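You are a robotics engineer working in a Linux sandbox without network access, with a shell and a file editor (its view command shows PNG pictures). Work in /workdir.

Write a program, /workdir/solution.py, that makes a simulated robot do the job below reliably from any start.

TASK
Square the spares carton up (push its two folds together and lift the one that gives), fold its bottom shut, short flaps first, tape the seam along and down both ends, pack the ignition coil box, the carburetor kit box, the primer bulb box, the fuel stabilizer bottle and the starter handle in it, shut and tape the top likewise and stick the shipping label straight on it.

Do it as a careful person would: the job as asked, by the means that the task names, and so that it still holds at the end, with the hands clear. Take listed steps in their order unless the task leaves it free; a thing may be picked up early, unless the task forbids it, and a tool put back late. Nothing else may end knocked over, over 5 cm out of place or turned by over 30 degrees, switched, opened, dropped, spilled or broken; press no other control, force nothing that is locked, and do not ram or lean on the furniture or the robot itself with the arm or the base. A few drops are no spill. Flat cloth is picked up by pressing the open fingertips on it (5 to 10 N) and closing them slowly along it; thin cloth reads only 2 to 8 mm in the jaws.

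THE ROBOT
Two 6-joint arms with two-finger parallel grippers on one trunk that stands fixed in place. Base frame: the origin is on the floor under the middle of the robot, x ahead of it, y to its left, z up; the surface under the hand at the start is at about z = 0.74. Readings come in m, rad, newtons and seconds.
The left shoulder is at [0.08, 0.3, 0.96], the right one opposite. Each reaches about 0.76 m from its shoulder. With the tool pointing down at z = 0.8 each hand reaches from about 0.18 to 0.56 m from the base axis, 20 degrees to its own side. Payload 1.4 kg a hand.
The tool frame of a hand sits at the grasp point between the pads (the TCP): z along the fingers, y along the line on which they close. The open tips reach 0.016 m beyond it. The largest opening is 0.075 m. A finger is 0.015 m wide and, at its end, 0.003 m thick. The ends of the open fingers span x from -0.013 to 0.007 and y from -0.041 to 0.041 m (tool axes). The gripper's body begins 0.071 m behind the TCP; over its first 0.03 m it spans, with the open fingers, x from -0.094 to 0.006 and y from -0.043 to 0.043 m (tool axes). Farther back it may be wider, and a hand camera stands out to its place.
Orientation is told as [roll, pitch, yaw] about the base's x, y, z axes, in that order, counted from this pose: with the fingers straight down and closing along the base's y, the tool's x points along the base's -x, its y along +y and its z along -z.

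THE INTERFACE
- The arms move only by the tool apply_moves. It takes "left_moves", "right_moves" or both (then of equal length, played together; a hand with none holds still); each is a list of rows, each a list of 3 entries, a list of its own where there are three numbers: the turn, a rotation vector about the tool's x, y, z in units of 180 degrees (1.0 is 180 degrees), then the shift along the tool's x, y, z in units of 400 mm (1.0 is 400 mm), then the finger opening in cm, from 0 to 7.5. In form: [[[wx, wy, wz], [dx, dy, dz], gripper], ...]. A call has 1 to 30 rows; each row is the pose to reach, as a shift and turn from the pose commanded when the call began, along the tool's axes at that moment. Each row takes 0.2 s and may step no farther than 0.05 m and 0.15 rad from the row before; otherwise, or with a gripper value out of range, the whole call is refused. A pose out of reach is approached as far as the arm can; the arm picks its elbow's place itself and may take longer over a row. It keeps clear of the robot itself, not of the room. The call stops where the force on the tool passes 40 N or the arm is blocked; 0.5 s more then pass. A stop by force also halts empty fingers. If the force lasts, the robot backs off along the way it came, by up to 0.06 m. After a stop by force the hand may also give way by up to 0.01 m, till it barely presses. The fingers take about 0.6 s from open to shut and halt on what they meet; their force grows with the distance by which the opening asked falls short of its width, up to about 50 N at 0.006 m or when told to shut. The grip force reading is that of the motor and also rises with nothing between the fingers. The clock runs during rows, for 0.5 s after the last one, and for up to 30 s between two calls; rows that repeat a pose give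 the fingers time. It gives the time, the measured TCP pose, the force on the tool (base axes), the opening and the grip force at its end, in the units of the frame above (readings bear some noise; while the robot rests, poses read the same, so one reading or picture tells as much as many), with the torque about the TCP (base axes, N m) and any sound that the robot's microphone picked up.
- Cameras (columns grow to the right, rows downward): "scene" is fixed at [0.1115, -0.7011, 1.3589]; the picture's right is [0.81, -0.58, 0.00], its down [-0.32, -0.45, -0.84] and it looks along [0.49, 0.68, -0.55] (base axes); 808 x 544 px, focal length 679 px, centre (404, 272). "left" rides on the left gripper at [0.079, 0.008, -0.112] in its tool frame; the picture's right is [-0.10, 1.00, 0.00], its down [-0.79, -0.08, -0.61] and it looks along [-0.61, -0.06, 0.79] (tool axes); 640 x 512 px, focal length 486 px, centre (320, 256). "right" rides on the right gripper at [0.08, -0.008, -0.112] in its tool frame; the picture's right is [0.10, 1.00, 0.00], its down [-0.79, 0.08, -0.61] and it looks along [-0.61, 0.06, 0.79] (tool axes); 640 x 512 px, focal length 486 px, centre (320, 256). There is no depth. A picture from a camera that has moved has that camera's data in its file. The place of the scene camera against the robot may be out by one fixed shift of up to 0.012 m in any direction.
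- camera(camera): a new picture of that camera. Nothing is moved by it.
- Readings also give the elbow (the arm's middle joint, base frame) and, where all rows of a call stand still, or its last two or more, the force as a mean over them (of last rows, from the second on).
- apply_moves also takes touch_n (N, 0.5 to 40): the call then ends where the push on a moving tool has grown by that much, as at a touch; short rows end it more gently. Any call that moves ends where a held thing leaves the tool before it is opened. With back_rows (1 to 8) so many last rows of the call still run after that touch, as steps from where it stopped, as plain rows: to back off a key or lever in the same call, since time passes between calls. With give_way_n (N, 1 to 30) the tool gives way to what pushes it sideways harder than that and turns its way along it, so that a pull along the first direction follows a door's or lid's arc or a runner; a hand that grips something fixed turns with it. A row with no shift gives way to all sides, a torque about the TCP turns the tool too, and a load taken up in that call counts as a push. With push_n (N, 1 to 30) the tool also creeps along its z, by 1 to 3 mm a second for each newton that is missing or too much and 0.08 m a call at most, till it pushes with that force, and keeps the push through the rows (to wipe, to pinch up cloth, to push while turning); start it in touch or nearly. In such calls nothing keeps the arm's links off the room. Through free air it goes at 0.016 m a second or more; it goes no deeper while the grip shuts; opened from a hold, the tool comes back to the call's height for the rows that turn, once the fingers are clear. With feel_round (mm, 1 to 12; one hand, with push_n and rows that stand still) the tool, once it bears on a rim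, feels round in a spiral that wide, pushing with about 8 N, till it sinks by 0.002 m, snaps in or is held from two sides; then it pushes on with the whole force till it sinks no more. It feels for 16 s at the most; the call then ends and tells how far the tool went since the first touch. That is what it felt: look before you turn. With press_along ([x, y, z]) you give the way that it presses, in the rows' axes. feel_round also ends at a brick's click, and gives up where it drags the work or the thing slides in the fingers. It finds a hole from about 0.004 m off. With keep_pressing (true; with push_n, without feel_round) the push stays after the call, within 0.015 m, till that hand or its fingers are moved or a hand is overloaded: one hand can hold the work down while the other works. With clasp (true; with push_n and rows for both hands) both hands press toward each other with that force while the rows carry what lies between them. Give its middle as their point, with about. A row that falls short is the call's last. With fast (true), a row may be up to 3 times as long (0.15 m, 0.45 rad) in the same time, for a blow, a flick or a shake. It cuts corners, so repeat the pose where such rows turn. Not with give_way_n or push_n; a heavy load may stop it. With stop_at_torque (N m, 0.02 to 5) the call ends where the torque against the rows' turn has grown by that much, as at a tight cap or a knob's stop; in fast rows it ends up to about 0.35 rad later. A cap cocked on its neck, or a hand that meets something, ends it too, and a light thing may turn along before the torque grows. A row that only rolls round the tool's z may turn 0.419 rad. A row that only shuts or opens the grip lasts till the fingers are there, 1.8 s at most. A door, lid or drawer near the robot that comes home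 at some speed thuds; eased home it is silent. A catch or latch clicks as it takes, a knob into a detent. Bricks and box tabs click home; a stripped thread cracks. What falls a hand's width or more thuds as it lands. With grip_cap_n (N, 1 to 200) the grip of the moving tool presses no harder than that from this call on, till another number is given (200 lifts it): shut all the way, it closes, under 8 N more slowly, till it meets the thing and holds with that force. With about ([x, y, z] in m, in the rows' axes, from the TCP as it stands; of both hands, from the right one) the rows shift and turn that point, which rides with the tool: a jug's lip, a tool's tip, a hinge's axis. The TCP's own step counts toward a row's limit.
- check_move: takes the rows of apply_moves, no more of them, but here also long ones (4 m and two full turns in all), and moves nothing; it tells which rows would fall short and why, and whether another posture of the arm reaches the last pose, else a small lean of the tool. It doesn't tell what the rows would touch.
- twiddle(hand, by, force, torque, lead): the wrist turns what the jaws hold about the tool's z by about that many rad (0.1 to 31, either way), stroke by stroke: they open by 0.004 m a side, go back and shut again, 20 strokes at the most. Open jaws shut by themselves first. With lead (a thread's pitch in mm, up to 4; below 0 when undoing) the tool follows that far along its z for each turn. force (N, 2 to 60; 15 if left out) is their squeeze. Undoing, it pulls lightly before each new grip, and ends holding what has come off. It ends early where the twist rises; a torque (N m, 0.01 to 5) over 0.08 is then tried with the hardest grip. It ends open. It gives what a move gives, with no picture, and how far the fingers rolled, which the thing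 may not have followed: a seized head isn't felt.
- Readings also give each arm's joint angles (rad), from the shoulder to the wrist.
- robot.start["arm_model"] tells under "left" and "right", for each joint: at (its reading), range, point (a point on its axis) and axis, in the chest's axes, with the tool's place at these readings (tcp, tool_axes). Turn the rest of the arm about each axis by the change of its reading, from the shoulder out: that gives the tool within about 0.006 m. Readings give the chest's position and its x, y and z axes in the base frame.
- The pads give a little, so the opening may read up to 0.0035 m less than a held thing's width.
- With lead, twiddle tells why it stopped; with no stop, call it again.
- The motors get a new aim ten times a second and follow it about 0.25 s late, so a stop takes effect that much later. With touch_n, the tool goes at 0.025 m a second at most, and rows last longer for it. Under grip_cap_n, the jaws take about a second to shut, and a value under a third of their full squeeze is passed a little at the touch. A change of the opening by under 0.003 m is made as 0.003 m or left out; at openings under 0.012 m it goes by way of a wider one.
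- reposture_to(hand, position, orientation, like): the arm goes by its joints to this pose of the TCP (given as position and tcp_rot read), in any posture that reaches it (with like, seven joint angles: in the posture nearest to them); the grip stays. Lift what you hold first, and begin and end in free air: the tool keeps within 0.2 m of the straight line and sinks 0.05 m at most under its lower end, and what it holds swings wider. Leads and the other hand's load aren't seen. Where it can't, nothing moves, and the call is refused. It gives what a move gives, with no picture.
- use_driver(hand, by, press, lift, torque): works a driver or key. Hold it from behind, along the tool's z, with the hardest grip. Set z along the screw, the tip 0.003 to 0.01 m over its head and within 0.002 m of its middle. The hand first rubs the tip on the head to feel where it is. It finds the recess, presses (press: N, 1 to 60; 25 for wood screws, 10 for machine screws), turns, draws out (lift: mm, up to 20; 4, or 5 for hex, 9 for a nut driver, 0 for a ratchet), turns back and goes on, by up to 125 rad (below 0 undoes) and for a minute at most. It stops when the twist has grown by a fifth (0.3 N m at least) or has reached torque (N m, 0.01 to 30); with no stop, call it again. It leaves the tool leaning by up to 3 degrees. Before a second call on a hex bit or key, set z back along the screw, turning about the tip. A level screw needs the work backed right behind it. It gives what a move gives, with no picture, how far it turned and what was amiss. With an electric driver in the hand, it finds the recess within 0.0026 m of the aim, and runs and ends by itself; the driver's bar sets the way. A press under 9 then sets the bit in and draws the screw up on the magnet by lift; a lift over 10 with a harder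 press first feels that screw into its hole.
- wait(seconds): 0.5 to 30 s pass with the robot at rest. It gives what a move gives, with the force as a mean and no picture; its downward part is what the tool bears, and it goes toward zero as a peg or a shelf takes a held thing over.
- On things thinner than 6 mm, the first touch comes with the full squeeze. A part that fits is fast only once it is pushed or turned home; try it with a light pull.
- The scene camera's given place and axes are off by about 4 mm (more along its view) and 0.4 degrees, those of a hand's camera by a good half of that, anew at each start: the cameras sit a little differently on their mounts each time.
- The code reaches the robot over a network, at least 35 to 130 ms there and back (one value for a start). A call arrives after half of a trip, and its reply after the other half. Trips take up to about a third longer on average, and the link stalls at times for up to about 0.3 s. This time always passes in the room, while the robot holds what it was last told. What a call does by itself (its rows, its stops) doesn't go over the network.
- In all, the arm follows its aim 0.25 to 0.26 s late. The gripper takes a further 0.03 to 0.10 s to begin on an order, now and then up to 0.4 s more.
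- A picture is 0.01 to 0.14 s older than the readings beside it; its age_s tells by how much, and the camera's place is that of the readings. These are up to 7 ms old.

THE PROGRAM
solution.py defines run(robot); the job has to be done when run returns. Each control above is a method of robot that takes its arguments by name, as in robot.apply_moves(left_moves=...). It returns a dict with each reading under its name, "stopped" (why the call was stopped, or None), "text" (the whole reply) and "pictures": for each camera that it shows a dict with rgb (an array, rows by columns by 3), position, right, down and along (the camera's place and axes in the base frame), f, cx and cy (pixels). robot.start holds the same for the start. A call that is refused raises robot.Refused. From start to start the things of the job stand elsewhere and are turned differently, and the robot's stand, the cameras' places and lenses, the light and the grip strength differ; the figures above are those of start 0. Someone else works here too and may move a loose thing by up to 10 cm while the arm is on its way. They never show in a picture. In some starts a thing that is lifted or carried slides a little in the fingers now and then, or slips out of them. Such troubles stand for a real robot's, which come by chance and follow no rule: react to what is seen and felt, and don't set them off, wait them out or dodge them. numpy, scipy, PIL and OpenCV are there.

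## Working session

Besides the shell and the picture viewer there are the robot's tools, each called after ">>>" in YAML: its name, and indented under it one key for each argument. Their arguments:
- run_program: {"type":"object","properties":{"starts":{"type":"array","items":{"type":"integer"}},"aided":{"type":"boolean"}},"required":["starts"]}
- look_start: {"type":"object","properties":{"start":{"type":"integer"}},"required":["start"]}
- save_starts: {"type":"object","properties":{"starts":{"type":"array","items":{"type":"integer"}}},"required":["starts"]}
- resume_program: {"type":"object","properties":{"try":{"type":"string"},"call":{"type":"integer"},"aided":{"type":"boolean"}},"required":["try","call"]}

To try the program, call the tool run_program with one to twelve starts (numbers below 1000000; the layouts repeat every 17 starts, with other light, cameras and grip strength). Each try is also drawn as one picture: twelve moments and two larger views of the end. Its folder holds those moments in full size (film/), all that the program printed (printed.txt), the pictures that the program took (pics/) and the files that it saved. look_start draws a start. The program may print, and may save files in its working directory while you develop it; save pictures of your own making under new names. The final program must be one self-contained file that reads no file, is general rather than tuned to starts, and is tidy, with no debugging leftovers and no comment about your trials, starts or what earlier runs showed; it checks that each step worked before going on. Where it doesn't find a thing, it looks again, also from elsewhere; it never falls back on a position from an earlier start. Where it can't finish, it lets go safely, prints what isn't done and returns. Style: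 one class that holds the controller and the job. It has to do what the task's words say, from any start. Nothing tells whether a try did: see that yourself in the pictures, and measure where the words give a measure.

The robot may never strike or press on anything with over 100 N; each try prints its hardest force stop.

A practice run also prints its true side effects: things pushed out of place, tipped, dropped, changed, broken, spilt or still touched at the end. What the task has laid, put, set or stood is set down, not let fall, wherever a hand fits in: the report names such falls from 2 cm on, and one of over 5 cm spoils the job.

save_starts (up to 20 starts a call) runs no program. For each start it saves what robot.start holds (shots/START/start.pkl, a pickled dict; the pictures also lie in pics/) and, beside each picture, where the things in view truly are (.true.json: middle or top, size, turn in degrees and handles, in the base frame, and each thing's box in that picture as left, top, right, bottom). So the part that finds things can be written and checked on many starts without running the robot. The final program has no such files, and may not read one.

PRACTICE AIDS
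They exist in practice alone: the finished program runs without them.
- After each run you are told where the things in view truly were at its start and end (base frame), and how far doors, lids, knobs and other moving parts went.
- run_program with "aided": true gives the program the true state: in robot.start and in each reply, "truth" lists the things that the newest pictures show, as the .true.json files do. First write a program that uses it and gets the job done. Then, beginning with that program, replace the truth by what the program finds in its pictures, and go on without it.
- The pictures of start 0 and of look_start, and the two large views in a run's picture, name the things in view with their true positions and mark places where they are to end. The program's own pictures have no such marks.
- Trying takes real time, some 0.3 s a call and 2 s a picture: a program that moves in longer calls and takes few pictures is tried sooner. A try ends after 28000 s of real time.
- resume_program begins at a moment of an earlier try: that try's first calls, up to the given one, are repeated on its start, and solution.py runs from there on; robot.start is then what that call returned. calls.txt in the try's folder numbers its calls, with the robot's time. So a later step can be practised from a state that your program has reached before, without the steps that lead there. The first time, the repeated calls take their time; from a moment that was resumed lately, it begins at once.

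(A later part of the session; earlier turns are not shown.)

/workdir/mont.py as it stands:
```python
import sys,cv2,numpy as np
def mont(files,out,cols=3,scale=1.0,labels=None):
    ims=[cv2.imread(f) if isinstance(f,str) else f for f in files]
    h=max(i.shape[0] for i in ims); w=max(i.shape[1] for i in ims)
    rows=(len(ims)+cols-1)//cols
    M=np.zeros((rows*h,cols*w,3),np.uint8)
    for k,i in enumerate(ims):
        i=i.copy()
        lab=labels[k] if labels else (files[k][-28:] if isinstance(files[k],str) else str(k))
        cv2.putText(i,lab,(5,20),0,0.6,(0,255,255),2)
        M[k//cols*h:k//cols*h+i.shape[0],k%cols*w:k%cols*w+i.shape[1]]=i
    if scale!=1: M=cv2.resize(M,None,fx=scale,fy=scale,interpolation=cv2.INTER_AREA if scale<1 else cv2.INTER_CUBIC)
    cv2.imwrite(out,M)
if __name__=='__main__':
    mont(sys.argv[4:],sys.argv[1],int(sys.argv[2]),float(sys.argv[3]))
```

```bash
cd /workdir; cat src/z_dev.py e32.py la.sh m.sh p5.py plot.py p15.py p16.sh; cat runs/072_start3/log.txt | cut -c1-220 | head -150
```

```text
import pickle, os, time as _time, traceback
np.set_printoptions(precision=4, suppress=True, linewidth=220)
_LOG = open("log.txt", "w") if os.getcwd() != "/workdir" else __import__("sys").stdout
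_print = print
def print(*a): _LOG.write(" ".join(str(x) for x in a) + "\n"); _LOG.flush()
WN = ["front", "right", "back", "left"]
class Spy:
    def __init__(s, robot, dev): s.robot, s.dev, s.start, s.Refused = robot, dev, robot.start, robot.Refused
    def __getattr__(s, name):
        def call(**kw):
            r = getattr(s.robot, name)(**kw); s.dev.n += 1; s.dev.upd(r)
            x = [l for l in r.get("text", "").split("\n") if l and not l.startswith(("t:", "left_", "right_", "chest", "right joints", "left joints", "stops so far"))]
            if r.get("stopped") or "out of reach" in r.get("text", ""): print("  STOP", s.dev.n, x)
            elif name != "camera" and x: print("  TEXT", s.dev.n, x)
            return r
        return call
def true_pose(t, n): return vec(*t["centre"][:2], t["yaw"] + 90 * ("handle" in n))
class Dev(Packer):
    def __init__(s, robot, state=None):
        s.n = 0; s.k = 0; s.T = {}; s.seen = {}; s.upd(robot.start); s._fake = getattr(robot, "rows", None) == 0
        start = robot.start
        if state:
            first = pickle.load(open(f"/workdir/runs/{state[0]}/pics.pkl", "rb"))
            robot.start = start = dict(first, **{k: v for k, v in start.items() if k != "pictures"})
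        else: pickle.dump(start, open("pics.pkl", "wb"))
        super().__init__(Spy(robot, s))
        if state:
            pickle.dump(first, open("pics.pkl", "wb"))
            f = open(f"/workdir/runs/{state[0]}/states.pkl", "rb"); got = None
            try:
                while True:
                    n, b = pickle.load(f)
                    if n <= state[1]: got = b
            except EOFError: pass
            s.__dict__.update(pickle.loads(got)); s.n = state[1]
            for h in HANDS:
                if not hasattr(s.hand[h], "grasp"): s.hold(h); s.hand[h].home = None
    def upd(s, r):
        if r.get("truth"): s.seen = {t["name"].replace("red ", ""): t for t in r["truth"]}; s.T.update(s.seen)
    def keep(s, picture, shot, cover):
        if s._fake: return
        rec = dict(n=s.n, t=s.reading["t"], png=cv2.imencode(".png", shot["rgb"], [16, 1])[1], cover=np.float32(cover), truth=s.seen,
                   **{k: v for k, v in vars(picture).items() if k != "image"})
        picture.n = s.n
        with open("pics.pkl", "ab") as f: pickle.dump(rec, f)
    def off(s, name, thing):
        if name == "carton":
            c = s.true_carton(s.T)
            if c is None: return "?"
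            R = thing.axes @ c.axes.T
            return "%.0f %.0f %.0f mm %.1f deg sk %.0f/%.0f" % (*(1e3 * (thing.origin - c.origin)), np.degrees(rotvec_of(R))[2], thing.skew, c.skew)
        if name not in s.T: return "at %.3f %.3f %.0f" % (*thing.origin[:2], heading(thing.axes[:, 0]))
        t = true_pose(s.T[name], name)
        return "%.0f %.0f mm %.1f deg" % (*(1e3 * (thing.origin[:2] - t[:2])), wrap(heading(thing.axes[:, 0]) - t[2], 180 if "box" in name else 360))
    def judge(s, name, found):
        print("   find", name[:7], f"#{s.n}", " | ".join(s.off(name, t) + " %.2f %d" % (sh, t.seen) for t, sh in sorted(found, key=lambda x: -x[1])[:2]))
    def mark(s, name):
        print("MARK", name, "call", s.n, "t", s.reading["t"], "cpu %.0f" % _time.process_time()); s.save()
    def save(s):
        b = pickle.dumps({k: v for k, v in s.__dict__.items() if k not in ("robot", "reading", "turns") and not k.startswith("_")})
        with open("states.pkl", "ab") as f: pickle.dump((s.n, b), f)
    def play(s, rows, **kw):
        s.save()
        try: return super().play(rows, **kw)
        finally: s.save()
    def true_carton(s, T=None):
        T = s.seen if T is None else T
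        c = altered(s.carton) if s.carton else make_carton(ZERO, np.eye(3), 2.); c.flaps = c.flaps.copy(); names = {"spares carton": 0}
        for i, w in enumerate(WN):
            if i: names[f"spares carton {w} wall"] = i
            for e, en in enumerate(("bottom", "top")):
                n = f"spares carton {w} {en} flap"; names[n] = 4 + 4 * e + i
                if n in T: c.flaps[e, i] = T[n]["now"]
            if i and f"spares carton {w} wall" in T: a = T[f"spares carton {w} wall"]["now"]; c.skew = 180 - a if i == 2 else a
        c0 = altered(c, origin=ZERO, axes=np.eye(3)); P = panels(c0); A, B = [], []
        for n, k in names.items():
            if n in T:
                A.append(P[k][0]); B.append(T[n]["centre"])
                if k >= 4: A.append(flap_frame(c0, k // 4 - 1, k % 4, 0)[0]); B.append(T[n]["pivot"])
        if len(A) < 4: return None
        A, B = np.array(A), np.array(B); R = Rotation.align_vectors(B - B.mean(0), A - A.mean(0))[0].as_matrix()
        c.axes, c.origin = R, B.mean(0) - R @ A.mean(0); c.known = [k for n, k in names.items() if n in T]
        return c
    def show(s, c):
        if c is None: return "unseen"
        z = c.axes[:, 2]; f = lambda e: " ".join("%d" % c.flaps[e, i] if 4 + 4 * e + i in getattr(c, "known", range(12)) else "?" for i in range(4))
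        return f"at {c.origin.round(3)} x {heading(c.axes[:, 0]):.1f} z {z.round(2)} skew {c.skew:.0f} bot [{f(0)}] top [{f(1)}]"
    def rep(s, *hands):
        for h in hands or HANDS:
            (p, R), (a, Ra) = s.pose(h), s.aim(h)
            print(f"  #{s.n} t={s.reading['t']} {h[0]} pt", s.point(h).round(3), "e", (1e3 * (s.point(h) - a - Ra @ s.hand[h].contact)).round(1), "deg", np.degrees(rotvec_of(R @ Ra.T)).round(1), "F", s.reading[h + "_ft_force"], "w", s.reading[h + "_width"], s.reading[h + "_grasp_force"])
    def snap(s, name, *cams):
        s.k += 1; T = {}
        for c in cams or ("scene",):
            p = s.robot.camera(camera=c)["pictures"][c]; T.update(s.seen)
            cv2.imwrite(f"s{s.k:02d}_{name}_{c}.jpg", np.ascontiguousarray(p["rgb"][:, :, ::-1]), [1, 90])
        c = s.true_carton(T); print("==", name, f"#{s.n}", s.show(c)); return c
    def true_things(s):
        s.things = {n: make_thing(vec(*t["centre"][:2], TABLE if n not in SPARES else t["foot_top_z"][0]), about(UP, true_pose(t, n)[2])) for n, t in s.T.items() if n in SHAPES}
    def trace(s, name, *cams):
        s.snap(name, "scene", *cams); s.rep()
    def sweep(s,works,goal):
        ok=super().sweep(works,goal)
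        if s._fake:
            s.move({w.hand:[w.at(goal)] for w in works})
            for w in works: w.angle=goal
        return ok or s._fake
    def note(s):
        print("    at", " < ".join(f"{f.name}:{f.lineno}" for f in traceback.extract_tb(__import__("sys").exc_info()[2])[::-1][:5]), f"#{s.n}"); s.snap("trouble")
def run(robot):
    d = Dev(robot)
    try: d.work(d.steps())
    except Exception: print(traceback.format_exc()[-900:])
    d.snap("end")
#!/bin/bash
# ./la.sh [include-regex] [width] [run] : logs of all starts of the last run
r=${3:-$(ls -d runs/* | sort | tail -1 | cut -c6-8)}
for d in $(ls -d runs/${r}_* | sort -t t -k3 -n); do echo "--- $d"; grep -E "${1:-.}" $d/log.txt | sed 's/array//g;s/np.float64//g;s/  */ /g' | cut -c1-${2:-130}; done
#!/bin/bash
d=$(ls -d runs/* | sort | tail -1); python3 -c "import cv2,numpy;cv2.imwrite('v/a.png',numpy.zeros((8,8,3),'u1'))"; python3 mont.py v/a.png $1 $2 $d/${3:-s}*${4}.jpg 2>/dev/null; echo $d
"""offline harness on pics.pkl / states.pkl"""
import glob,sys,time,os,pickle
os.chdir('/workdir')
from dat import sheet
exec(''.join(open(f).read() for f in sorted(glob.glob('/workdir/src/[a-z]_*.py'))))
class Rob:
    rows=0; Refused=Exception
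def records(run):
    f=open(f'/workdir/runs/{run}/pics.pkl','rb'); yield pickle.load(f)
    try:
        while True: yield pickle.load(f)
    except EOFError: pass
def setup(run,call=10**6,lo=0,hi=None,rgb=False):
    it=records(run); r=Rob(); r.start=next(it); os.makedirs('tmp/p',exist_ok=True); os.chdir('tmp/p'); P=Dev(r,state=(run,call)); os.chdir('/workdir'); pics=[]
    P.save=lambda:0
    for d in it:
        if not lo<=d['n']<=(hi or call): continue
        p=SimpleNamespace(**d); im=cv2.imdecode(p.png,1)
        hid=shadow(p,p.cover); hid[410:]|=p.source in HANDS; p.image=develop(im,hid); pics.append(p)
        if rgb: p.rgb=im
        del p.png
    P.place_cameras(pics)
    if run<'072' and pics: P.learn_tints(pics)
    else:
        for p in pics: balance(p,P.tints[p.source])
    return P,pics
def draw(P,p,name,thing,size=None,mag=1):
    im=cv2.resize(p.rgb,None,fx=mag,fy=mag,interpolation=cv2.INTER_CUBIC); U=[]
    for b,c in parts_of(name,thing):
        w,pl,px,nm=outline(p,b,P.obstacles(name,'unknown'))
        if not len(w): continue
        sc=p.focal/max(norm(b[0][0]-p.eye),.15); off,vis=find_edges(p,c,px,nm,max(3,round(.006*sc))); U+=list(px[vis])
        for u,o,v in zip(px,off,vis):
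            if v: cv2.circle(im,tuple((u*mag*16-8).astype(int)),24,(0,255,0) if abs(o)<max(2,.003*sc) else (255,0,255),-1,cv2.LINE_AA,4)
    if len(U)<8: return None
    if size is None: return im
    c=(np.min(U,0)+np.max(U,0))/2*mag; s=int(max(np.ptp(U,axis=0).max()*1.3,size)*mag)
    return cv2.getRectSubPix(im,(int(s*1.25),s),tuple(c))
from p5 import *
RUN={s:('070' if s in (0,3,5,9,13,15) else '071')+f'_start{s}' for s in range(17)}
def layout(s):
    P,_=setup(RUN[s],hi=-1); P.things.pop('unknown',0)
    for n in LOOKS:
        if n not in P.things: t=P.T[n]; P.things[n]=make_thing(vec(*t['centre'][:2],TABLE),about(UP,true_pose(t,n)[2]))
    return P
def plot(P,title='',sc=330):
    im=np.full((370,int(1.42*sc),3),255,'u1'); f=lambda p:(int(im.shape[1]/2-p[1]*sc),int(295-p[0]*sc))
    def box(b,col): cv2.polylines(im,[cv2.convexHull(np.array([f(b[0]+b[1]@(c*b[2])) for c in CUBE]))],True,col,1,cv2.LINE_AA)
    box(FURNITURE[1],(150,150,150))
    for y in(.3,-.3): cv2.circle(im,f((.06,y)),int(.53*sc),(220,220,220))
    if hasattr(P,'place'): cv2.circle(im,f(P.place),int(.13*sc),(200,200,255))
    for b in panels(P.carton): box(b,(190,130,0))
    for n,t in P.things.items():
        for b in moved(SHAPES[n],t.origin,t.axes)[:1 if n=='leaflet' else 9]+moved([LABEL_BOX]*(n=='label feeder'),t.origin,t.axes): box(b,{'i':(0,0,255),'c':(0,160,0),'p':(255,140,0),'f':(200,0,0),'t':(255,0,0)}.get(n[0],(0,0,0)))
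    cv2.putText(im,str(title),(3,14),0,.5,(0,0,0)); return im
if __name__=='__main__':
    ims=[]
    for s in range(17):
        P=layout(s); P.place=vec(.4,-.01); ims.append(plot(P,s))
    sheet(ims,5,390)
# offline: arrangement plans on the surveyed layouts, with ideal execution
from plot import *
import p5
ims=[]
for s in map(int,sys.argv[1:]):
    P=layout(s)
    try: P.table=pickle.load(open(f'tmp/table{s}.pkl','rb'))
    except Exception:
        Q,pics=setup(RUN[s]); Q.things.pop('unknown',0); Q.find_table(pics); P.table=Q.table; pickle.dump(P.table,open(f'tmp/table{s}.pkl','wb')); del Q,pics
    log=[]; p5.print=lambda *a:log.append(' '.join(map(str,a))); t=time.time()
    P.choose_places(); acts=[]
    def transfer(name,plan): acts.append(f'carry {name[:6]} {plan.hand[0]} {plan.worth:.2f}'); P.things[name]=plan.goal
    P.transfer=transfer
    P.park=P.travel=P.check_carton=P.approach=P.move=P.settle=P.rep=P.see_carton=P.see=lambda *a,**k:0
    try: P.arrange()
    except RuntimeError as e: acts.append('FAIL '+str(e))
    print(s,P.across.origin[:2],P.slanted.origin[:2],round(heading(P.slanted.axes[:,0])),'flat',P.carton.origin[:2].round(2),round(heading(P.carton.axes[:,0])),'%.2f'%P.square_worth(P.carton),acts,[l[8:] for l in log if 'drag ' in l and 'plan' not in l],'%.0fs'%(time.time()-t))
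    P.place=P.slanted.origin; ims.append(plot(P,s))
sheet(ims,5,390)
#!/bin/bash
a=(); b=(); i=0; for s in "$@"; do if ((i++ % 2)); then b+=($s); else a+=($s); fi; done
(python3 p16.py ${a[@]} > tmp/o1.txt 2>&1 &  python3 p16.py ${b[@]} > tmp/o2.txt 2>&1; wait); cat tmp/o1.txt tmp/o2.txt | sed 's/#1000000//g;s/  */ /g' | cut -c1-${W:-260}
   calibrated 19 0.97
   calibrated 19 0.97
   find tape gu #47 -10 -7 mm -0.2 deg 0.67 578 | -10 -7 mm -0.2 deg 0.67 578
   find label f #47 -10 -7 mm -0.8 deg 0.66 381 | -57 -30 mm 179.6 deg 0.36 403
   find leaflet #47 at 0.753 0.037 -94 0.57 429 | at 0.753 0.030 -94 0.57 432
   find starter #47 -2 -4 mm -0.6 deg 0.82 164 | -2 -4 mm -1.0 deg 0.80 166
   find primer  #47 -3 -4 mm -4.0 deg 0.66 82 | -2 -4 mm -5.3 deg 0.62 82
   find ignitio #47 -5 -5 mm 0.1 deg 0.67 201 | -4 -5 mm 0.5 deg 0.66 201
   find fuel st #47 -2 -6 mm -1.1 deg 0.86 283 | -2 -6 mm -0.7 deg 0.86 283
   find carbure #47 -2 -4 mm -0.4 deg 0.77 129 | -2 -4 mm 0.1 deg 0.76 129
   calibrated 19 0.84
   calibrated 19 0.84
   table [-0.0199 -0.0548  3.2167] 0.73 1006
   calibrated 32 0.78
   places [0.39  0.    0.863] [ 0.42  -0.02   0.863] 149.99999999999997
MARK finding the things call 76 t 170.0 cpu 29
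   drag plan carton [0. 0. 0.] [0. 0. 0.] 0.78
   astray []
  #88 t=189.2 l pt [0.32  0.235 0.741] e [-7.7 11.8  1.3] deg [1.8 1.9 1.4] F [-3.5, 12.8, 14.4] w 0.0 36.9
  #88 t=189.2 r pt [ 0.407 -0.12   0.743] e [ 0.5 -1.   3.1] deg [ 0.1 -0.1  0.3] F [0.3, -0.6, -1.2] w 0.0 37.0
   lift 2: r 0.1447 skew 5 [-3.5 14.1 -2.6] [-4.3 -1.8  1.4]
   lift 10: r 0.1450 skew 14 [-3.4 13.9 -2.9] [-3.8 -1.7  1.3]
   lift 25: r 0.1473 skew 30 [-4.  12.8 -7. ] [-4.1 -2.4  1.3]
   lift 45: r 0.1501 skew 48 [-3.3  9.  -8.1] [-4.2 -2.6  1.5]
   lift 70: r 0.1542 skew 70 [-3.3  6.  -9.4] [-4.1 -2.3  1.4]
   lift 95: r 0.1588 skew 94 [-3.   3.4 -9.9] [-3.4 -1.1  1.1]
== over #99 at [0.354 0.172 0.79 ] x -89.6 z [ 1.    0.01 -0.  ] skew 33 bot [0 0 0 0] top [? 0 0 ?]
  #99 t=212.1 l pt [0.273 0.45  1.036] e [ 0.3  0.9 -1.2] deg [-0.5 -0.   0.5] F [-0.9, -0.9, -0.5] w 0.0 36.6
  #99 t=212.1 r pt [0.333 0.135 0.829] e [ 6.6 -6.  -0.9] deg [-1.4 -1.4  0.3] F [-1.8, -2.3, -0.1] w 0.0 36.4
   find carton #106 -3 4 -11 mm 2.6 deg sk 26/33 0.64 180 | -3 -26 30 mm 3.1 deg sk 91/33 0.27 244
   find carton #111 -10 -12 -2 mm -0.3 deg sk 35/33 0.49 92 | 28 13 -10 mm -49.7 deg sk 28/33 0.15 182
  #118 t=243.7 l pt [0.353 0.327 0.757] e [ -1.1 -14.5  17.1] deg [-3.8  0.9  1.3] F [-0.9, 2.2, 9.7] w 0.0 36.7
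  #118 t=243.7 r pt [0.348 0.004 0.807] e [-1.6 -1.5 -1.1] deg [-0.1 -0.1  0.6] F [-0.8, -1.8, 0.6] w 0.0 36.7
   find carton #124 -2 7 -13 mm 3.3 deg sk 25/32 0.60 214 | -2 7 -13 mm 3.3 deg sk 25/32 0.60 213
   find fuel st #124 -9 9 mm -179.6 deg 0.57 74 | -1 -10 mm -0.4 deg 0.53 73
   find carton #129 -9 -12 -2 mm 1.4 deg sk 34/32 0.43 92 | -11 8 -16 mm 1.9 deg sk 22/32 0.30 102
  #136 t=265.7 l pt [0.354 0.333 0.754] e [ -0.1 -12.2  14.3] deg [-3.5  0.1  1.2] F [0.5, 2.6, 7.8] w 0.0 36.5
  #136 t=265.7 r pt [0.349 0.004 0.801] e [-1.4 -3.4 -3.9] deg [-0.2  0.4 -0.3] F [-0.5, 0.3, 0.5] w 0.0 37.1
   find carton #142 -2 -3 -15 mm -0.4 deg sk 24/32 0.61 187 | -2 -3 -15 mm -0.4 deg sk 24/32 0.61 187
   find carton #147 39 -3 -19 mm -1.8 deg sk 20/32 0.40 94 | 21 5 -12 mm 17.8 deg sk 26/32 0.30 92
  #154 t=287.4 l pt [0.353 0.332 0.748] e [ -4.2 -14.    8.2] deg [-2.8  1.   0.5] F [-1.0, 0.3, 5.7] w 0.0 37.1
  #154 t=287.4 r pt [0.345 0.002 0.796] e [-5.7 -5.1 -5.6] deg [-0.6  0.7  0.3] F [-0.9, -0.6, 0.1] w 0.0 36.5
   find carton #160 -3 -3 -16 mm -0.6 deg sk 21/29 0.60 187 | -3 -3 -16 mm -0.6 deg sk 21/29 0.60 187
   find fuel st #160 1 -9 mm 4.8 deg 0.30 71 | -4 -9 mm -8.7 deg 0.29 72
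   find carton #165 50 -4 -22 mm -1.3 deg sk 16/29 0.40 89 | 30 6 -15 mm 14.9 deg sk 22/29 0.26 99
  #172 t=312.9 l pt [0.362 0.342 0.741] e [ 0.7 -3.2  0.8] deg [-0.7 -0.4  0.1] F [-0.2, 4.0, 5.7] w 0.0 36.7
  #172 t=312.9 r pt [0.35  0.002 0.791] e [ 4.  -1.2 -3.9] deg [ 0.1 -0.3 -0.1] F [-0.2, -2.3, 0.3] w 0.0 36.8
   find carton #178 -2 -2 -18 mm -0.4 deg sk 21/30 0.64 195 | -2 -2 -18 mm -0.4 deg sk 21/30 0.64 195
   find fuel st #178 142 -31 mm -152.4 deg 0.20 11 | -29 64 mm 178.1 deg 0.14 49
   find carton #183 47 -4 -24 mm -1.8 deg sk 16/30 0.31 93 | 51 19 -22 mm -15.0 deg sk 18/30 0.25 96
  #189 t=333.2 l pt [0.367 0.348 0.741] e [ 0.3 -7.2  0.7] deg [-1.1 -0.3  0.1] F [0.5, 1.9, 2.5] w 0.0 36.6
  #189 t=333.2 r pt [0.35  0.011 0.792] e [-0.6 -2.7 -3.6] deg [-0.5  0.2 -0. ] F [-0.9, -1.6, -0.8] w 0.0 35.9
   find carton #195 -3 -2 -19 mm -0.5 deg sk 20/30 0.62 181 | -3 -2 -19 mm -0.5 deg sk 20/30 0.62 180
   find fuel st #195 142 -27 mm -159.7 deg 0.27 15 | -117 160 mm 123.0 deg 0.17 28
   find carbure #195 -3 6 mm -0.4 deg 0.60 27 | -4 6 mm -5.7 deg 0.60 27
Trouble: the carton doesn't open
    at square_up:1554 < attempt:1999 #195
== trouble #196 at [0.361 0.189 0.789] x -92.3 z [ 1.   -0.04  0.  ] skew 30 bot [0 0 0 0] top [? ? 0 0]
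   find carton #203 -1 -2 -20 mm -0.2 deg sk 20/30 0.63 189
   find fuel st #203 -21 71 mm 160.8 deg 0.16 55 | -86 237 mm -38.9 deg 0.07 44
   find carton #208 53 -5 -24 mm -0.7 deg sk 16/30 0.35 85 | 46 -3 -24 mm 0.3 deg sk 17/30 0.30 91
  #215 t=360.7 l pt [0.37  0.356 0.741] e [ 0.8 -9.1  0.7] deg [-1.2 -0.1  0.1] F [0.5, 1.1, 2.5] w 0.0 36.4
  #215 t=360.7 r pt [0.352 0.019 0.789] e [-0.5 -3.2 -3. ] deg [-0.1  0.   0.2] F [-1.2, -1.3, 0.1] w 0.0 35.9
   find carton #221 -3 -2 -20 mm -0.4 deg sk 20/31 0.60 191 | -3 -2 -20 mm -0.4 deg sk 20/31 0.60 191
   find fuel st #221 145 -42 mm -133.8 deg 0.37 20 | -42 69 mm 179.9 deg 0.04 48
   find carton #226 -4 -22 -9 mm -1.5 deg sk 30/31 0.30 91 | -9 -3 -22 mm -2.3 deg sk 18/31 0.25 103
  #233 t=381.9 l pt [0.371 0.363 0.741] e [  1.7 -10.4   1.2] deg [-1.2 -0.7 -0.3] F [0.6, 1.0, 1.3] w 0.0 37.0
  #233 t=381.9 r pt [0.347 0.028 0.789] e [-3.7 -2.8 -3.6] deg [-0.4  0.1  0.3] F [-1.2, -3.1, 0.0] w 0.0 36.3
   find carton #239 -2 -2 -22 mm -0.5 deg sk 19/31 0.62 184 | -2 -2 -22 mm -0.5 deg sk 19/31 0.61 184
   find fuel st #239 -78 240 mm -38.9 deg 0.09 44 | -68 256 mm 132.8 deg 0.09 45
   find carton #244 -7 -22 -10 mm -2.1 deg sk 29/31 0.26 93 | -9 -3 -24 mm -2.2 deg sk 18/31 0.25 102
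  #251 t=404.0 l pt [0.372 0.375 0.741] e [ 2.7 -7.6  1.2] deg [-1.  -1.   0.2] F [-0.6, 1.1, 0.5] w 0.0 36.7
  #251 t=404.0 r pt [0.351 0.037 0.789] e [-3.2 -2.4 -1.4] deg [-0.2  0.3  0.6] F [0.1, -1.6, -0.5] w 0.0 36.5
   find carton #257 -2 -1 -24 mm -0.4 deg sk 18/31 0.56 198 | -2 -1 -24 mm -0.4 deg sk 18/31 0.56 198
   find fuel st #257 -102 243 mm -158.6 deg 0.09 43 | -30 42 mm -177.6 deg 0.00 76
   find carton #262 -13 -31 -6 mm -16.1 deg sk 33/31 0.32 103 | -6 -21 -11 mm -1.5 deg sk 29/31 0.29 89
  #269 t=430.2 l pt [0.373 0.384 0.741] e [ 1.6 -8.3  0.7] deg [-1.  -0.6 -0. ] F [0.3, 2.5, 3.0] w 0.0 36.6
  #269 t=430.2 r pt [0.352 0.045 0.785] e [-1.7 -3.4 -3.2] deg [-0.2  0.   0.7] F [-0.9, -1.8, 0.0] w 0.0 36.5
   find carton #275 -2 -1 -26 mm -0.7 deg sk 17/31 0.57 218 | -2 -1 -26 mm -0.7 deg sk 17/31 0.57 218
   find fuel st #275 -71 236 mm 70.0 deg 0.14 42 | -117 240 mm 10.4 deg 0.11 47
   find carton #280 -5 -20 -14 mm -1.2 deg sk 27/31 0.29 91 | 46 -8 -27 mm -18.0 deg sk 16/31 0.19 104
  #287 t=455.7 l pt [0.377 0.395 0.74 ] e [ 4.2 -6.5  0.5] deg [-0.8 -1.   0. ] F [1.1, 2.0, 3.7] w 0.0 36.4
  #287 t=455.7 r pt [0.353 0.056 0.785] e [-2. -1.  0.] deg [0.3 0.3 0.2] F [-1.7, -1.5, -0.5] w 0.0 36.5
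   find carton #293 4 80 -13 mm -2.0 deg sk 27/30 0.36 212 | 4 80 -13 mm -2.0 deg sk 27/30 0.36 211
   find carton #299 10 76 -12 mm -4.9 deg sk 28/30 0.41 372 | 10 76 -12 mm -4.9 deg sk 28/30 0.40 373
   find carton #305 4 77 -11 mm -1.8 deg sk 29/30 0.40 625 | 4 77 -11 mm -1.8 deg sk 29/30 0.40 627
Trouble: the carton isn't seen as it should be
    at see_carton:1205 < square_up:1553 < attempt:1999 #305
== trouble #306 at [0.365 0.226 0.791] x -92.4 z [ 1.   -0.04 -0.  ] skew 30 bot [0 0 0 0] top [? ? 0 0]
   find carton #313 2 58 -7 mm -1.6 deg sk 32/30 0.40 243 | 3 72 -10 mm -1.7 deg sk 30/30 0.40 245
   find carton #319 -7 -2 -27 mm -0.1 deg sk 15/30 0.37 382 | -7 -2 -27 mm -0.1 deg sk 15/30 0.36 382
   find carton #324 -7 -2 -27 mm -0.1 deg sk 15/30 0.39 562 | -7 -2 -27 mm -0.1 deg sk 15/30 0.39 562
Trouble: the carton isn't seen as it should be
    at see_carton:1205 < attempt:1998 #324
== trouble #325 at [0.365 0.226 0.791] x -92.4 z [ 1.   -0.04 -0.  ] skew 30 bot [0 0 0 0] top [? 0 0 0]
   find carton #332 -6 -3 -27 mm -0.3 deg sk 15/30 0.46 182 | -6 -3 -27 mm -0.4 deg sk 15/30 0.46 180
   find carton #340 5 82 -9 mm -1.6 deg sk 31/30 0.39 359 | 8 -4 -28 mm -1.7 deg sk 15/30 0.37 399
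   find carton #345 -7 -3 -27 mm -0.3 deg sk 15/30 0.40 575 | -7 -3 -27 mm -0.3 deg sk 15/30 0.40 576
Trouble: the carton isn't seen as it should be
    at see_carton:1205 < attempt:1998 #345
== trouble #346 at [0.365 0.225 0.791] x -92.5 z [ 1.   -0.04  0.  ] skew 30 bot [0 0 0 0] top [1 ? 0 0]
   find carton #353 -5 -23 -9 mm 0.5 deg sk 30/30 0.38 210 | -2 -6 -22 mm -1.2 deg sk 19/30 0.36 200
   find carton #359 -1 10 8 mm 0.5 deg sk 47/30 0.33 519 | -1 10 8 mm 0.5 deg sk 47/30 0.33 519
   find carton #364 -1 -2 -27 mm -0.2 deg sk 15/30 0.36 618 | -1 -2 -27 mm -0.2 deg sk 15/30 0.35 618
Trouble: the carton isn't seen as it should be
    at see_carton:1205 < attempt:1998 #364
== trouble #365 at [0.365 0.225 0.791] x -92.5 z [ 1.   -0.04  0.  ] skew 30 bot [0 0 0 0] top [1 0 0 0]
Not done: squaring the carton up, folding the bottom's short flaps, folding the bottom's long flaps, taping the bottom, standing the carton upright, packing the carburetor kit box, packing the fuel stabilizer bottle, pac
== end #370 at [0.365 0.225 0.791] x -92.5 z [ 1.   -0.04  0.  ] skew 30 bot [0 0 0 0] top [1 ? 0 0]
```

```bash
cd /workdir; for s in 0 5 8 9 13; do echo "--- $s"; grep -E "lift |== over|pt \[|MARK|drag|astray|Trouble" runs/072_start$s/log.txt | awk '/MARK squaring/{exit} {print}' | sed 's/  */ /g' | cut -c1-150 | head -24; done; ls runs/072_start3 | head -20; ls runs/072_start3/pics | head -5
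```

```text
--- 0
MARK finding the things call 76 t 168.6 cpu 29
 drag plan carton [ -0.0231 0.0744 -50.6986] [ -0.0874 0.0446 -97.5411] 4.33
 astray ['carburetor kit box', 'primer bulb box']
 #97 t=198.9 l pt [0.435 0.467 0.746] e [ 0.1 -0.1 0.6] deg [-0.2 0.4 0.1] F [-0.4, 0.2, -0.6] w 0.0469 13.0
 drag plan carton [ -0.0231 0.0744 -50.6986] [ -0.0874 0.0446 -97.5411] 3.93
 astray ['primer bulb box']
 #124 t=229.7 l pt [0.464 0.372 0.754] e [0.4 0.8 0.8] deg [0.1 0.1 0. ] F [-0.1, 0.1, 0.8] w 0.0391 12.0
 drag plan carton [ -0.0231 0.0744 -50.6986] [ -0.0874 0.0446 -97.5411] 3.53
 astray []
 drag carton left 345.0 0.0 0.0 1.3
 #138 t=250.1 l pt [0.346 0.07 0.754] e [16. -9.6 5.2] deg [-2.2 -2.1 -1. ] F [4.5, 0.3, 9.8] w 0.0746 0.2
 drag plan carton [ 0.0328 -0.0045 -45.4426] [ -0.0248 -0.0185 -68.5801] 3.51
 astray []
 drag carton left 15.0 0.0 0.0 1.3
 #153 t=276.1 l pt [0.332 0.074 0.752] e [ 1.6 -6.1 2.9] deg [-1.6 -0.2 0.7] F [2.7, 0.2, 11.1] w 0.0746 0.1
 drag plan carton [ 0.0011 -0.0023 -18.5792] [ 0.0021 -0.0046 -37.1584] 3.36
 astray []
 drag carton left 270.0 0.0 0.0 1.3
 #170 t=301.2 l pt [0.321 0.063 0.753] e [ -8.6 -17.4 3.9] deg [-3.7 2.1 0.8] F [-2.0, -2.2, 13.2] w 0.075 0.1
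 drag plan carton [ 0.0005 -0.0025 -18.6001] [ 0.001 -0.005 -37.2001] 3.37
 astray []
 drag carton left 30.0 0.0 0.0 1.3
 #186 t=328.0 l pt [0.326 0.074 0.751] e [-4.3 -5.7 2.5] deg [-0.6 1. 0.4] F [-1.3, 2.2, 8.8] w 0.075 0.1
 drag plan carton [ -0.0046 0.0013 -13.3415] [ -0.0091 0.0026 -26.683 ] 3.35
--- 5
MARK finding the things call 74 t 158.4 cpu 29
 drag plan carton [-0.0418 0.0637 2.2776] [-0.0339 0.0945 12.3123] 0.7
 astray ['fuel stabilizer bottle', 'ignition coil box', 'starter handle']
 #93 t=186.6 l pt [0.379 0.317 0.745] e [-1.1 0.1 0.1] deg [-0.1 -0.2 0.1] F [-0.2, -0.3, 0.3] w 0.0269 14.2
 drag plan carton [-0.0418 0.0637 2.2776] [-0.0339 0.0945 12.3123] 0.7
 astray ['fuel stabilizer bottle', 'ignition coil box']
 #120 t=218.3 l pt [0.339 0.467 0.749] e [4.3 2.4 1.9] deg [ 0.3 -0.7 0.3] F [-0.1, 0.7, 1.9] w 0.0437 11.1
 drag plan carton [-0.0418 0.0637 2.2776] [-0.0339 0.0945 12.3123] 0.3
 astray ['ignition coil box']
 #144 t=251.9 l pt [0.494 0.324 0.753] e [-5. 0.5 -4.4] deg [-0.1 0.9 0.3] F [-0.4, -0.1, -0.5] w 0.0513 14.0
 drag plan carton [-0.0418 0.0637 2.2776] [-0.0339 0.0945 12.3123] 0.3
 astray []
 drag carton left 45.0 0.0 0.0 1.3
 #156 t=270.1 l pt [0.365 0.013 0.751] e [ 4.8 -7.5 2.7] deg [-2. -0.3 1.4] F [-0.1, -3.8, 10.0] w 0.0747 0.1
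 drag plan carton [-0.0005 0.0077 5.8536] [-0.0011 0.0154 11.7073] 0.2
 astray []
 drag carton left 0.0 0.0 0.0 1.3
 #171 t=294.4 l pt [0.363 0.017 0.75 ] e [ 2.7 -2.7 0.9] deg [-0.7 -0.1 0.2] F [0.8, -5.1, 9.0] w 0.0747 0.1
 drag plan carton [0. 0. 0.] [0. 0. 0.] -0.55
 astray []
 #188 t=316.0 l pt [0.367 0.189 0.738] e [-4.4 -4.9 -2.2] deg [-0.2 0.1 -0.6] F [0.5, 3.2, 2.6] w 0.0 0.1
 #188 t=316.0 r pt [ 0.347 -0.165 0.743] e [ 1. -8.3 -1.1] deg [-0.7 -0.5 -0.5] F [-1.1, -4.8, 3.4] w 0.0 45.4
 lift 2: r 0.1501 skew 2 [ 0.5 14.6 -0.5] [-2.9 -1.5 -1.7]
 lift 10: r 0.1499 skew 9 [ 0.3 13.9 -0.1] [-2.9 -1.5 -1.7]
--- 8
MARK finding the things call 75 t 161.4 cpu 28
 drag plan carton [-0.0177 0.0631 22.5822] [-0.0479 0.1394 25.9516] 0.57
 astray ['fuel stabilizer bottle', 'ignition coil box', 'starter handle']
 #97 t=190.9 l pt [0.308 0.314 0.747] e [-1.6 1.1 2.4] deg [ 0.2 -0. -0.1] F [-0.8, 0.5, 6.6] w 0.0265 11.7
 drag plan carton [-0.0177 0.0631 22.5822] [-0.0479 0.1394 25.9516] 0.57
 astray ['fuel stabilizer bottle', 'ignition coil box']
 #120 t=219.5 l pt [0.482 0.322 0.75 ] e [ 2.6 -0.2 3.1] deg [-0.2 -0. 0.2] F [-0.5, 0.2, 0.5] w 0.0437 17.2
 drag plan carton [-0.0177 0.0631 22.5822] [-0.0479 0.1394 25.9516] 0.17
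 astray ['ignition coil box']
 drag plan ignitio [-0.0211 0.1265 0. ] [-0.0421 0.2531 0. ] 1.94
 drag ignitio left 0 -40 0 0.9
 #132 t=239.9 l pt [0.612 0.399 0.78 ] e [6.5 6.2 1.6] deg [-0.2 -0.7 1.2] F [0.2, -1.5, 2.7] w 0.0 0.0
 drag plan carton [-0.0177 0.0631 22.5822] [-0.0479 0.1394 25.9516] 0.17
 astray []
 drag carton right 330.0 0.0 0.0 1.3
 #145 t=259.5 r pt [0.393 0.016 0.751] e [ 3.4 -4.5 1.8] deg [-0.2 -0.8 0. ] F [-0.7, -4.2, 9.0] w 0.0748 0.0
 drag plan carton [0. 0. 0.] [0. 0. 0.] -0.27
 astray []
 #163 t=282.1 l pt [0.391 0.187 0.742] e [-2.5 -2.1 1.9] deg [ 0.2 0. -0.4] F [0.4, 4.0, 3.4] w 0.0 0.0
 #163 t=282.1 r pt [ 0.403 -0.171 0.746] e [ 5.7 -7.5 2.8] deg [-0.8 -0.5 -0.6] F [0.5, -2.4, -1.0] w 0.0 42.5
 lift 2: r 0.1506 skew 3 [-0.5 15.5 -2. ] [-3.1 0.2 2.6]
 lift 10: r 0.1508 skew 11 [-0.6 15.1 -2.5] [-3.5 0.2 1.9]
 lift 25: r 0.1516 skew 26 [-1.4 13.9 -5.8] [-3.5 0.1 1.9]
 lift 45: r 0.1525 skew 47 [-1.2 10.2 -8.9] [-2.3 -0.2 2.5]
--- 9
MARK finding the things call 78 t 185.3 cpu 28
 drag plan carton [-0.0304 -0.0139 17.5259] [-0.0607 -0.0279 35.0517] 0.1
 astray []
 drag carton left 0.0 0.0 0.0 1.3
 #88 t=202.8 l pt [0.4 0.029 0.754] e [9.6 8.8 4.8] deg [ 1.4 -1.9 -0.7] F [5.1, 1.7, 11.5] w 0.0747 0.1
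 drag plan carton [0. 0. 0.] [0. 0. 0.] -0.55
 astray []
 #106 t=224.7 l pt [0.415 0.212 0.74 ] e [-0.1 -1.8 -0.1] deg [ 0.6 -0.5 -0.6] F [1.2, 3.7, 3.8] w 0.0 39.7
 #106 t=224.7 r pt [ 0.377 -0.145 0.742] e [-1.2 -8.8 -1.5] deg [-1.1 -0.2 -0.3] F [-1.2, -3.3, 0.0] w 0.0 34.5
 lift 2: r 0.1514 skew 2 [ 1.3 14.5 -1.6] [-0.8 0.6 0.5]
 lift 10: r 0.1519 skew 9 [ 1.1 13.6 -0.4] [-0.8 0.6 0.5]
 lift 25: r 0.1555 skew 20 [ 1. 13.5 -0.7] [-0.7 1.2 0.5]
 lift 45: r 0.1623 skew 30 [ 0.5 14.3 -1.9] [-0.2 0.4 0.2]
 drag plan carton [-0.0028 -0.0133 6.2568] [-0.0057 -0.0266 12.5136] 0.1
 astray []
 drag carton left 345.0 0.0 0.0 1.3
 #125 t=254.6 l pt [0.388 0.022 0.753] e [-2.2 2.4 3.8] deg [ 0.3 1. -0.6] F [-1.2, 4.8, 11.0] w 0.0747 0.0
 drag plan carton [0. 0. 0.] [0. 0. 0.] -0.86
 astray []
 #143 t=276.9 l pt [0.373 0.212 0.74 ] e [-1.4 2.8 0.2] deg [ 0.7 -0. -0.3] F [-0.9, 5.6, 5.4] w 0.0 40.2
 #143 t=276.9 r pt [ 0.406 -0.144 0.746] e [ 3.9 -2.7 0.4] deg [-0. -0.7 -0. ] F [-1.1, -1.3, -1.8] w 0.0 34.3
 lift 2: r 0.1517 skew 3 [-2.1 18. -1.6] [-3.1 1. 0.2]
 lift 10: r 0.1516 skew 11 [-2.2 17.7 -2.9] [-3.3 1. -0.1]
 lift 25: r 0.1520 skew 27 [-2.5 15.8 -7.1] [-2.5 0.8 0.4]
--- 13
MARK finding the things call 78 t 186.9 cpu 29
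 drag plan carton [ 0.034 0.0064 -6.9915] [ 0.0681 0.0128 -13.983 ] 0.98
 astray ['fuel stabilizer bottle', 'ignition coil box']
 #99 t=219.4 l pt [0.305 0.493 0.757] e [ 0.6 1.8 -0.1] deg [ 0.2 -0.2 0.4] F [0.0, 0.4, 0.1] w 0.0515 14.1
 drag plan carton [ 0.034 0.0064 -6.9915] [ 0.0681 0.0128 -13.983 ] 0.58
 astray ['fuel stabilizer bottle']
 #120 t=251.2 r pt [ 0.424 -0.464 0.745] e [-4.6 0.1 -2.5] deg [ 0.4 0.7 -0.5] F [-0.1, 0.5, -0.2] w 0.0439 9.4
 drag plan carton [ 0.034 0.0064 -6.9915] [ 0.0681 0.0128 -13.983 ] 0.58
 astray []
 drag carton left 315.0 0.0 0.0 1.3
 #134 t=271.7 l pt [0.364 0.046 0.751] e [ 4.3 -4.1 2. ] deg [-0.9 -0. -0.1] F [-2.6, -0.2, 6.4] w 0.0749 0.0
 drag plan carton [ 0.002 -0.0009 -2.6819] [ 0.0041 -0.0019 -5.3639] 0.58
 astray []
 drag carton left 345.0 0.0 0.0 1.3
 #149 t=294.6 l pt [0.359 0.049 0.75 ] e [-0.8 -1. 0.9] deg [-0.1 0.6 0.8] F [-2.8, 1.2, 8.0] w 0.0749 0.0
 drag plan carton [ 0.001 -0.0007 -2.2225] [ 0.0021 -0.0014 -4.4451] 0.58
 astray []
 drag carton left 0.0 0.0 0.0 1.3
 #164 t=319.8 l pt [0.361 0.048 0.75 ] e [ 0.7 -1.6 1.6] deg [-0.2 -0.1 1.2] F [-2.4, 1.9, 8.5] w 0.0749 0.0
 drag plan carton [ 0.0007 -0.0006 -1.9436] [ 0.0014 -0.0012 -3.8872] 0.58
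 astray []
 drag carton left 15.0 0.0 0.0 1.3
 #179 t=344.6 l pt [0.359 0.048 0.75 ] e [-0.5 -1.7 1.7] deg [-0.1 0.1 1.3] F [-1.6, 0.7, 9.7] w 0.0749 0.1
 drag plan carton [ 0.0008 -0.0005 -1.24 ] [ 0.0015 -0.001 -2.48 ] 0.58
calls.txt
film
film.png
log.txt
pics
pics.pkl
printed.txt
s01_over_scene.jpg
s02_trouble_scene.jpg
s03_trouble_scene.jpg
s04_trouble_scene.jpg
s05_trouble_scene.jpg
s06_trouble_scene.jpg
s07_end_scene.jpg
solution.py
states.pkl
000_left.json
000_left.png
000_right.json
000_right.png
000_scene.json
```

```bash
cd /workdir; for s in 0 5 8 9 13; do echo "--- $s"; grep -E "lift (70|95)|== over|MARK squ" -A0 runs/072_start$s/log.txt | grep -v '^--' | sed 's/  */ /g' | cut -c1-150 | head -8;  done; for s in 5 8 9 13; do grep -A2 "== over" runs/072_start$s/log.txt | sed 's/  */ /g' | cut -c1-150 | head -3; done; python3 mont.py v/a.png 3 0.7 runs/072_start3/s01_over_scene.jpg runs/072_start8/s01_over_scene.jpg runs/072_start5/s01_over_scene.jpg; sed -n 86,102p runs/072_start3/calls.txt | cut -c1-200
```

```text
--- 0
 lift 70: r 0.1533 skew 71 [ -0.3 5.9 -10. ] [-2. -0.1 -0.5]
 lift 95: r 0.1535 skew 94 [ -0.7 2.3 -10.4] [-1.3 0.1 -1. ]
 lift 70: r 0.1530 skew 74 [-0.9 3.5 -9.3] [ 0.5 -0.1 -0.9]
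 lift 95: r 0.1534 skew 93 [-0.9 2.6 -9.8] [ 0.2 -0.6 -1.1]
 lift 70: r 0.1534 skew 75 [ 0.2 3. -9.4] [ 3.3 0.2 -1. ]
 lift 95: r 0.1532 skew 94 [ -0. 2.1 -10. ] [ 3. -0.2 -0.7]
 lift 70: r 0.1529 skew 76 [ 0.1 2.7 -8.8] [ 2.2 0.1 -1.1]
--- 5
 lift 70: r 0.1515 skew 68 [ -0.8 7.6 -11. ] [-2. 0. -2.9]
 lift 95: r 0.1514 skew 94 [ -1.1 2.3 -10.3] [-2.4 -0.2 -2.8]
== over #221 at [0.381 0.182 0.797] x -95.8 z [ 0.99 -0.1 0. ] skew 135 bot [0 0 0 0] top [0 ? 0 ?]
MARK squaring the carton up call 228 t 383.4 cpu 43
--- 8
 lift 70: r 0.1549 skew 71 [ -2. 5.9 -10.2] [-2. -0.1 2. ]
 lift 95: r 0.1563 skew 94 [ -1.6 2.7 -10.1] [-2. -0.7 2.3]
== over #174 at [0.387 0.076 0.783] x -93.3 z [ 1. -0.06 -0. ] skew 31 bot [1 ? 0 0] top [? ? 0 0]
 lift 70: r 0.1506 skew 73 [-0.6 3.7 -9.3] [-1.7 0.4 2.1]
 lift 95: r 0.1509 skew 94 [-1.3 1.3 -9.2] [-0.1 1. 2.1]
 lift 70: r 0.1508 skew 74 [ 0.4 2.9 -8.7] [-2.6 0.3 2.2]
 lift 95: r 0.1509 skew 95 [ 0.1 1.7 -8.9] [-2.8 -0.7 2.1]
 lift 70: r 0.1503 skew 73 [-0.3 3.1 -9. ] [1.1 0.3 2.8]
--- 9
 lift 70: r 0.1533 skew 71 [ -2.4 5.1 -10.3] [-1.6 0.3 0.3]
 lift 95: r 0.1546 skew 94 [-2.3 2.4 -9.5] [-1.5 0.9 -0. ]
== over #154 at [0.37 0.164 0.797] x -86.5 z [ 1. 0.06 -0. ] skew 135 bot [1 0 0 ?] top [0 0 0 ?]
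MARK squaring the carton up call 161 t 313.0 cpu 36
--- 13
 lift 70: r 0.1502 skew 69 [ 0.4 5.6 -10.3] [-0.6 0.1 -1.5]
 lift 95: r 0.1511 skew 94 [ -0. 1.9 -10.1] [-0.6 -0.1 -1.9]
== over #361 at [0.373 0.203 0.797] x -94.4 z [ 1. -0.08 -0. ] skew 135 bot [0 0 0 ?] top [0 0 0 ?]
MARK squaring the carton up call 368 t 630.0 cpu 60
== over #221 at [0.381 0.182 0.797] x -95.8 z [ 0.99 -0.1 0. ] skew 135 bot [0 0 0 0] top [0 ? 0 ?]
 #221 t=369.7 l pt [0.272 0.449 1.036] e [-0.8 -0.1 -1.1] deg [-0.4 0.1 0.1] F [-0.5, 0.5, -0.9] w 0.0 0.0
 #221 t=369.7 r pt [0.362 0.118 0.842] e [ 2.9 -6.2 12.7] deg [ 0.3 -0.2 0.2] F [-2.0, -3.8, 5.8] w 0.0 44.3
== over #174 at [0.387 0.076 0.783] x -93.3 z [ 1. -0.06 -0. ] skew 31 bot [1 ? 0 0] top [? ? 0 0]
 #174 t=305.5 l pt [0.276 0.45 1.038] e [3.5 1.3 0.9] deg [ 0.1 -0.6 0.6] F [-1.1, 0.6, -0.4] w 0.0 0.1
 #174 t=305.5 r pt [0.376 0.092 0.824] e [ -0.2 -10.5 -5.7] deg [-2. 0.5 -0.2] F [-0.6, -2.2, 0.9] w 0.0 42.8
== over #154 at [0.37 0.164 0.797] x -86.5 z [ 1. 0.06 -0. ] skew 135 bot [1 0 0 ?] top [0 0 0 ?]
 #154 t=300.4 l pt [0.274 0.451 1.038] e [1.1 1.9 0.8] deg [ 0.1 -0.4 0.3] F [0.1, -0.1, -1.1] w 0.0 38.7
 #154 t=300.4 r pt [0.362 0.118 0.849] e [ 4.2 -8.5 19.8] deg [ 0.2 -0.1 -0.1] F [-1.3, -5.9, 8.4] w 0.0 34.7
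== over #361 at [0.373 0.203 0.797] x -94.4 z [ 1. -0.08 -0. ] skew 135 bot [0 0 0 ?] top [0 0 0 ?]
 #361 t=613.7 l pt [0.273 0.451 1.037] e [0.4 2.2 0.2] deg [-0. -0.4 0.1] F [1.1, -0.5, -0.5] w 0.0 45.5
 #361 t=613.7 r pt [0.364 0.149 0.849] e [-0.8 -7.1 19.4] deg [0.8 1. 0.1] F [-2.1, -5.0, 9.1] w 0.0008 0.6
86 186.3 s apply_moves
87 187.2 s apply_moves
88 189.2 s apply_moves
89 191.0 s apply_moves
90 193.1 s apply_moves
91 195.5 s apply_moves
92 197.7 s apply_moves
93 200.2 s apply_moves
94 202.8 s apply_moves
95 204.0 s apply_moves
96 205.3 s apply_moves
97 207.7 s apply_moves
98 212.1 s apply_moves
99 212.1 s camera
100 214.7 s wait
101 220.4 s apply_moves
102 224.2 s apply_moves
```

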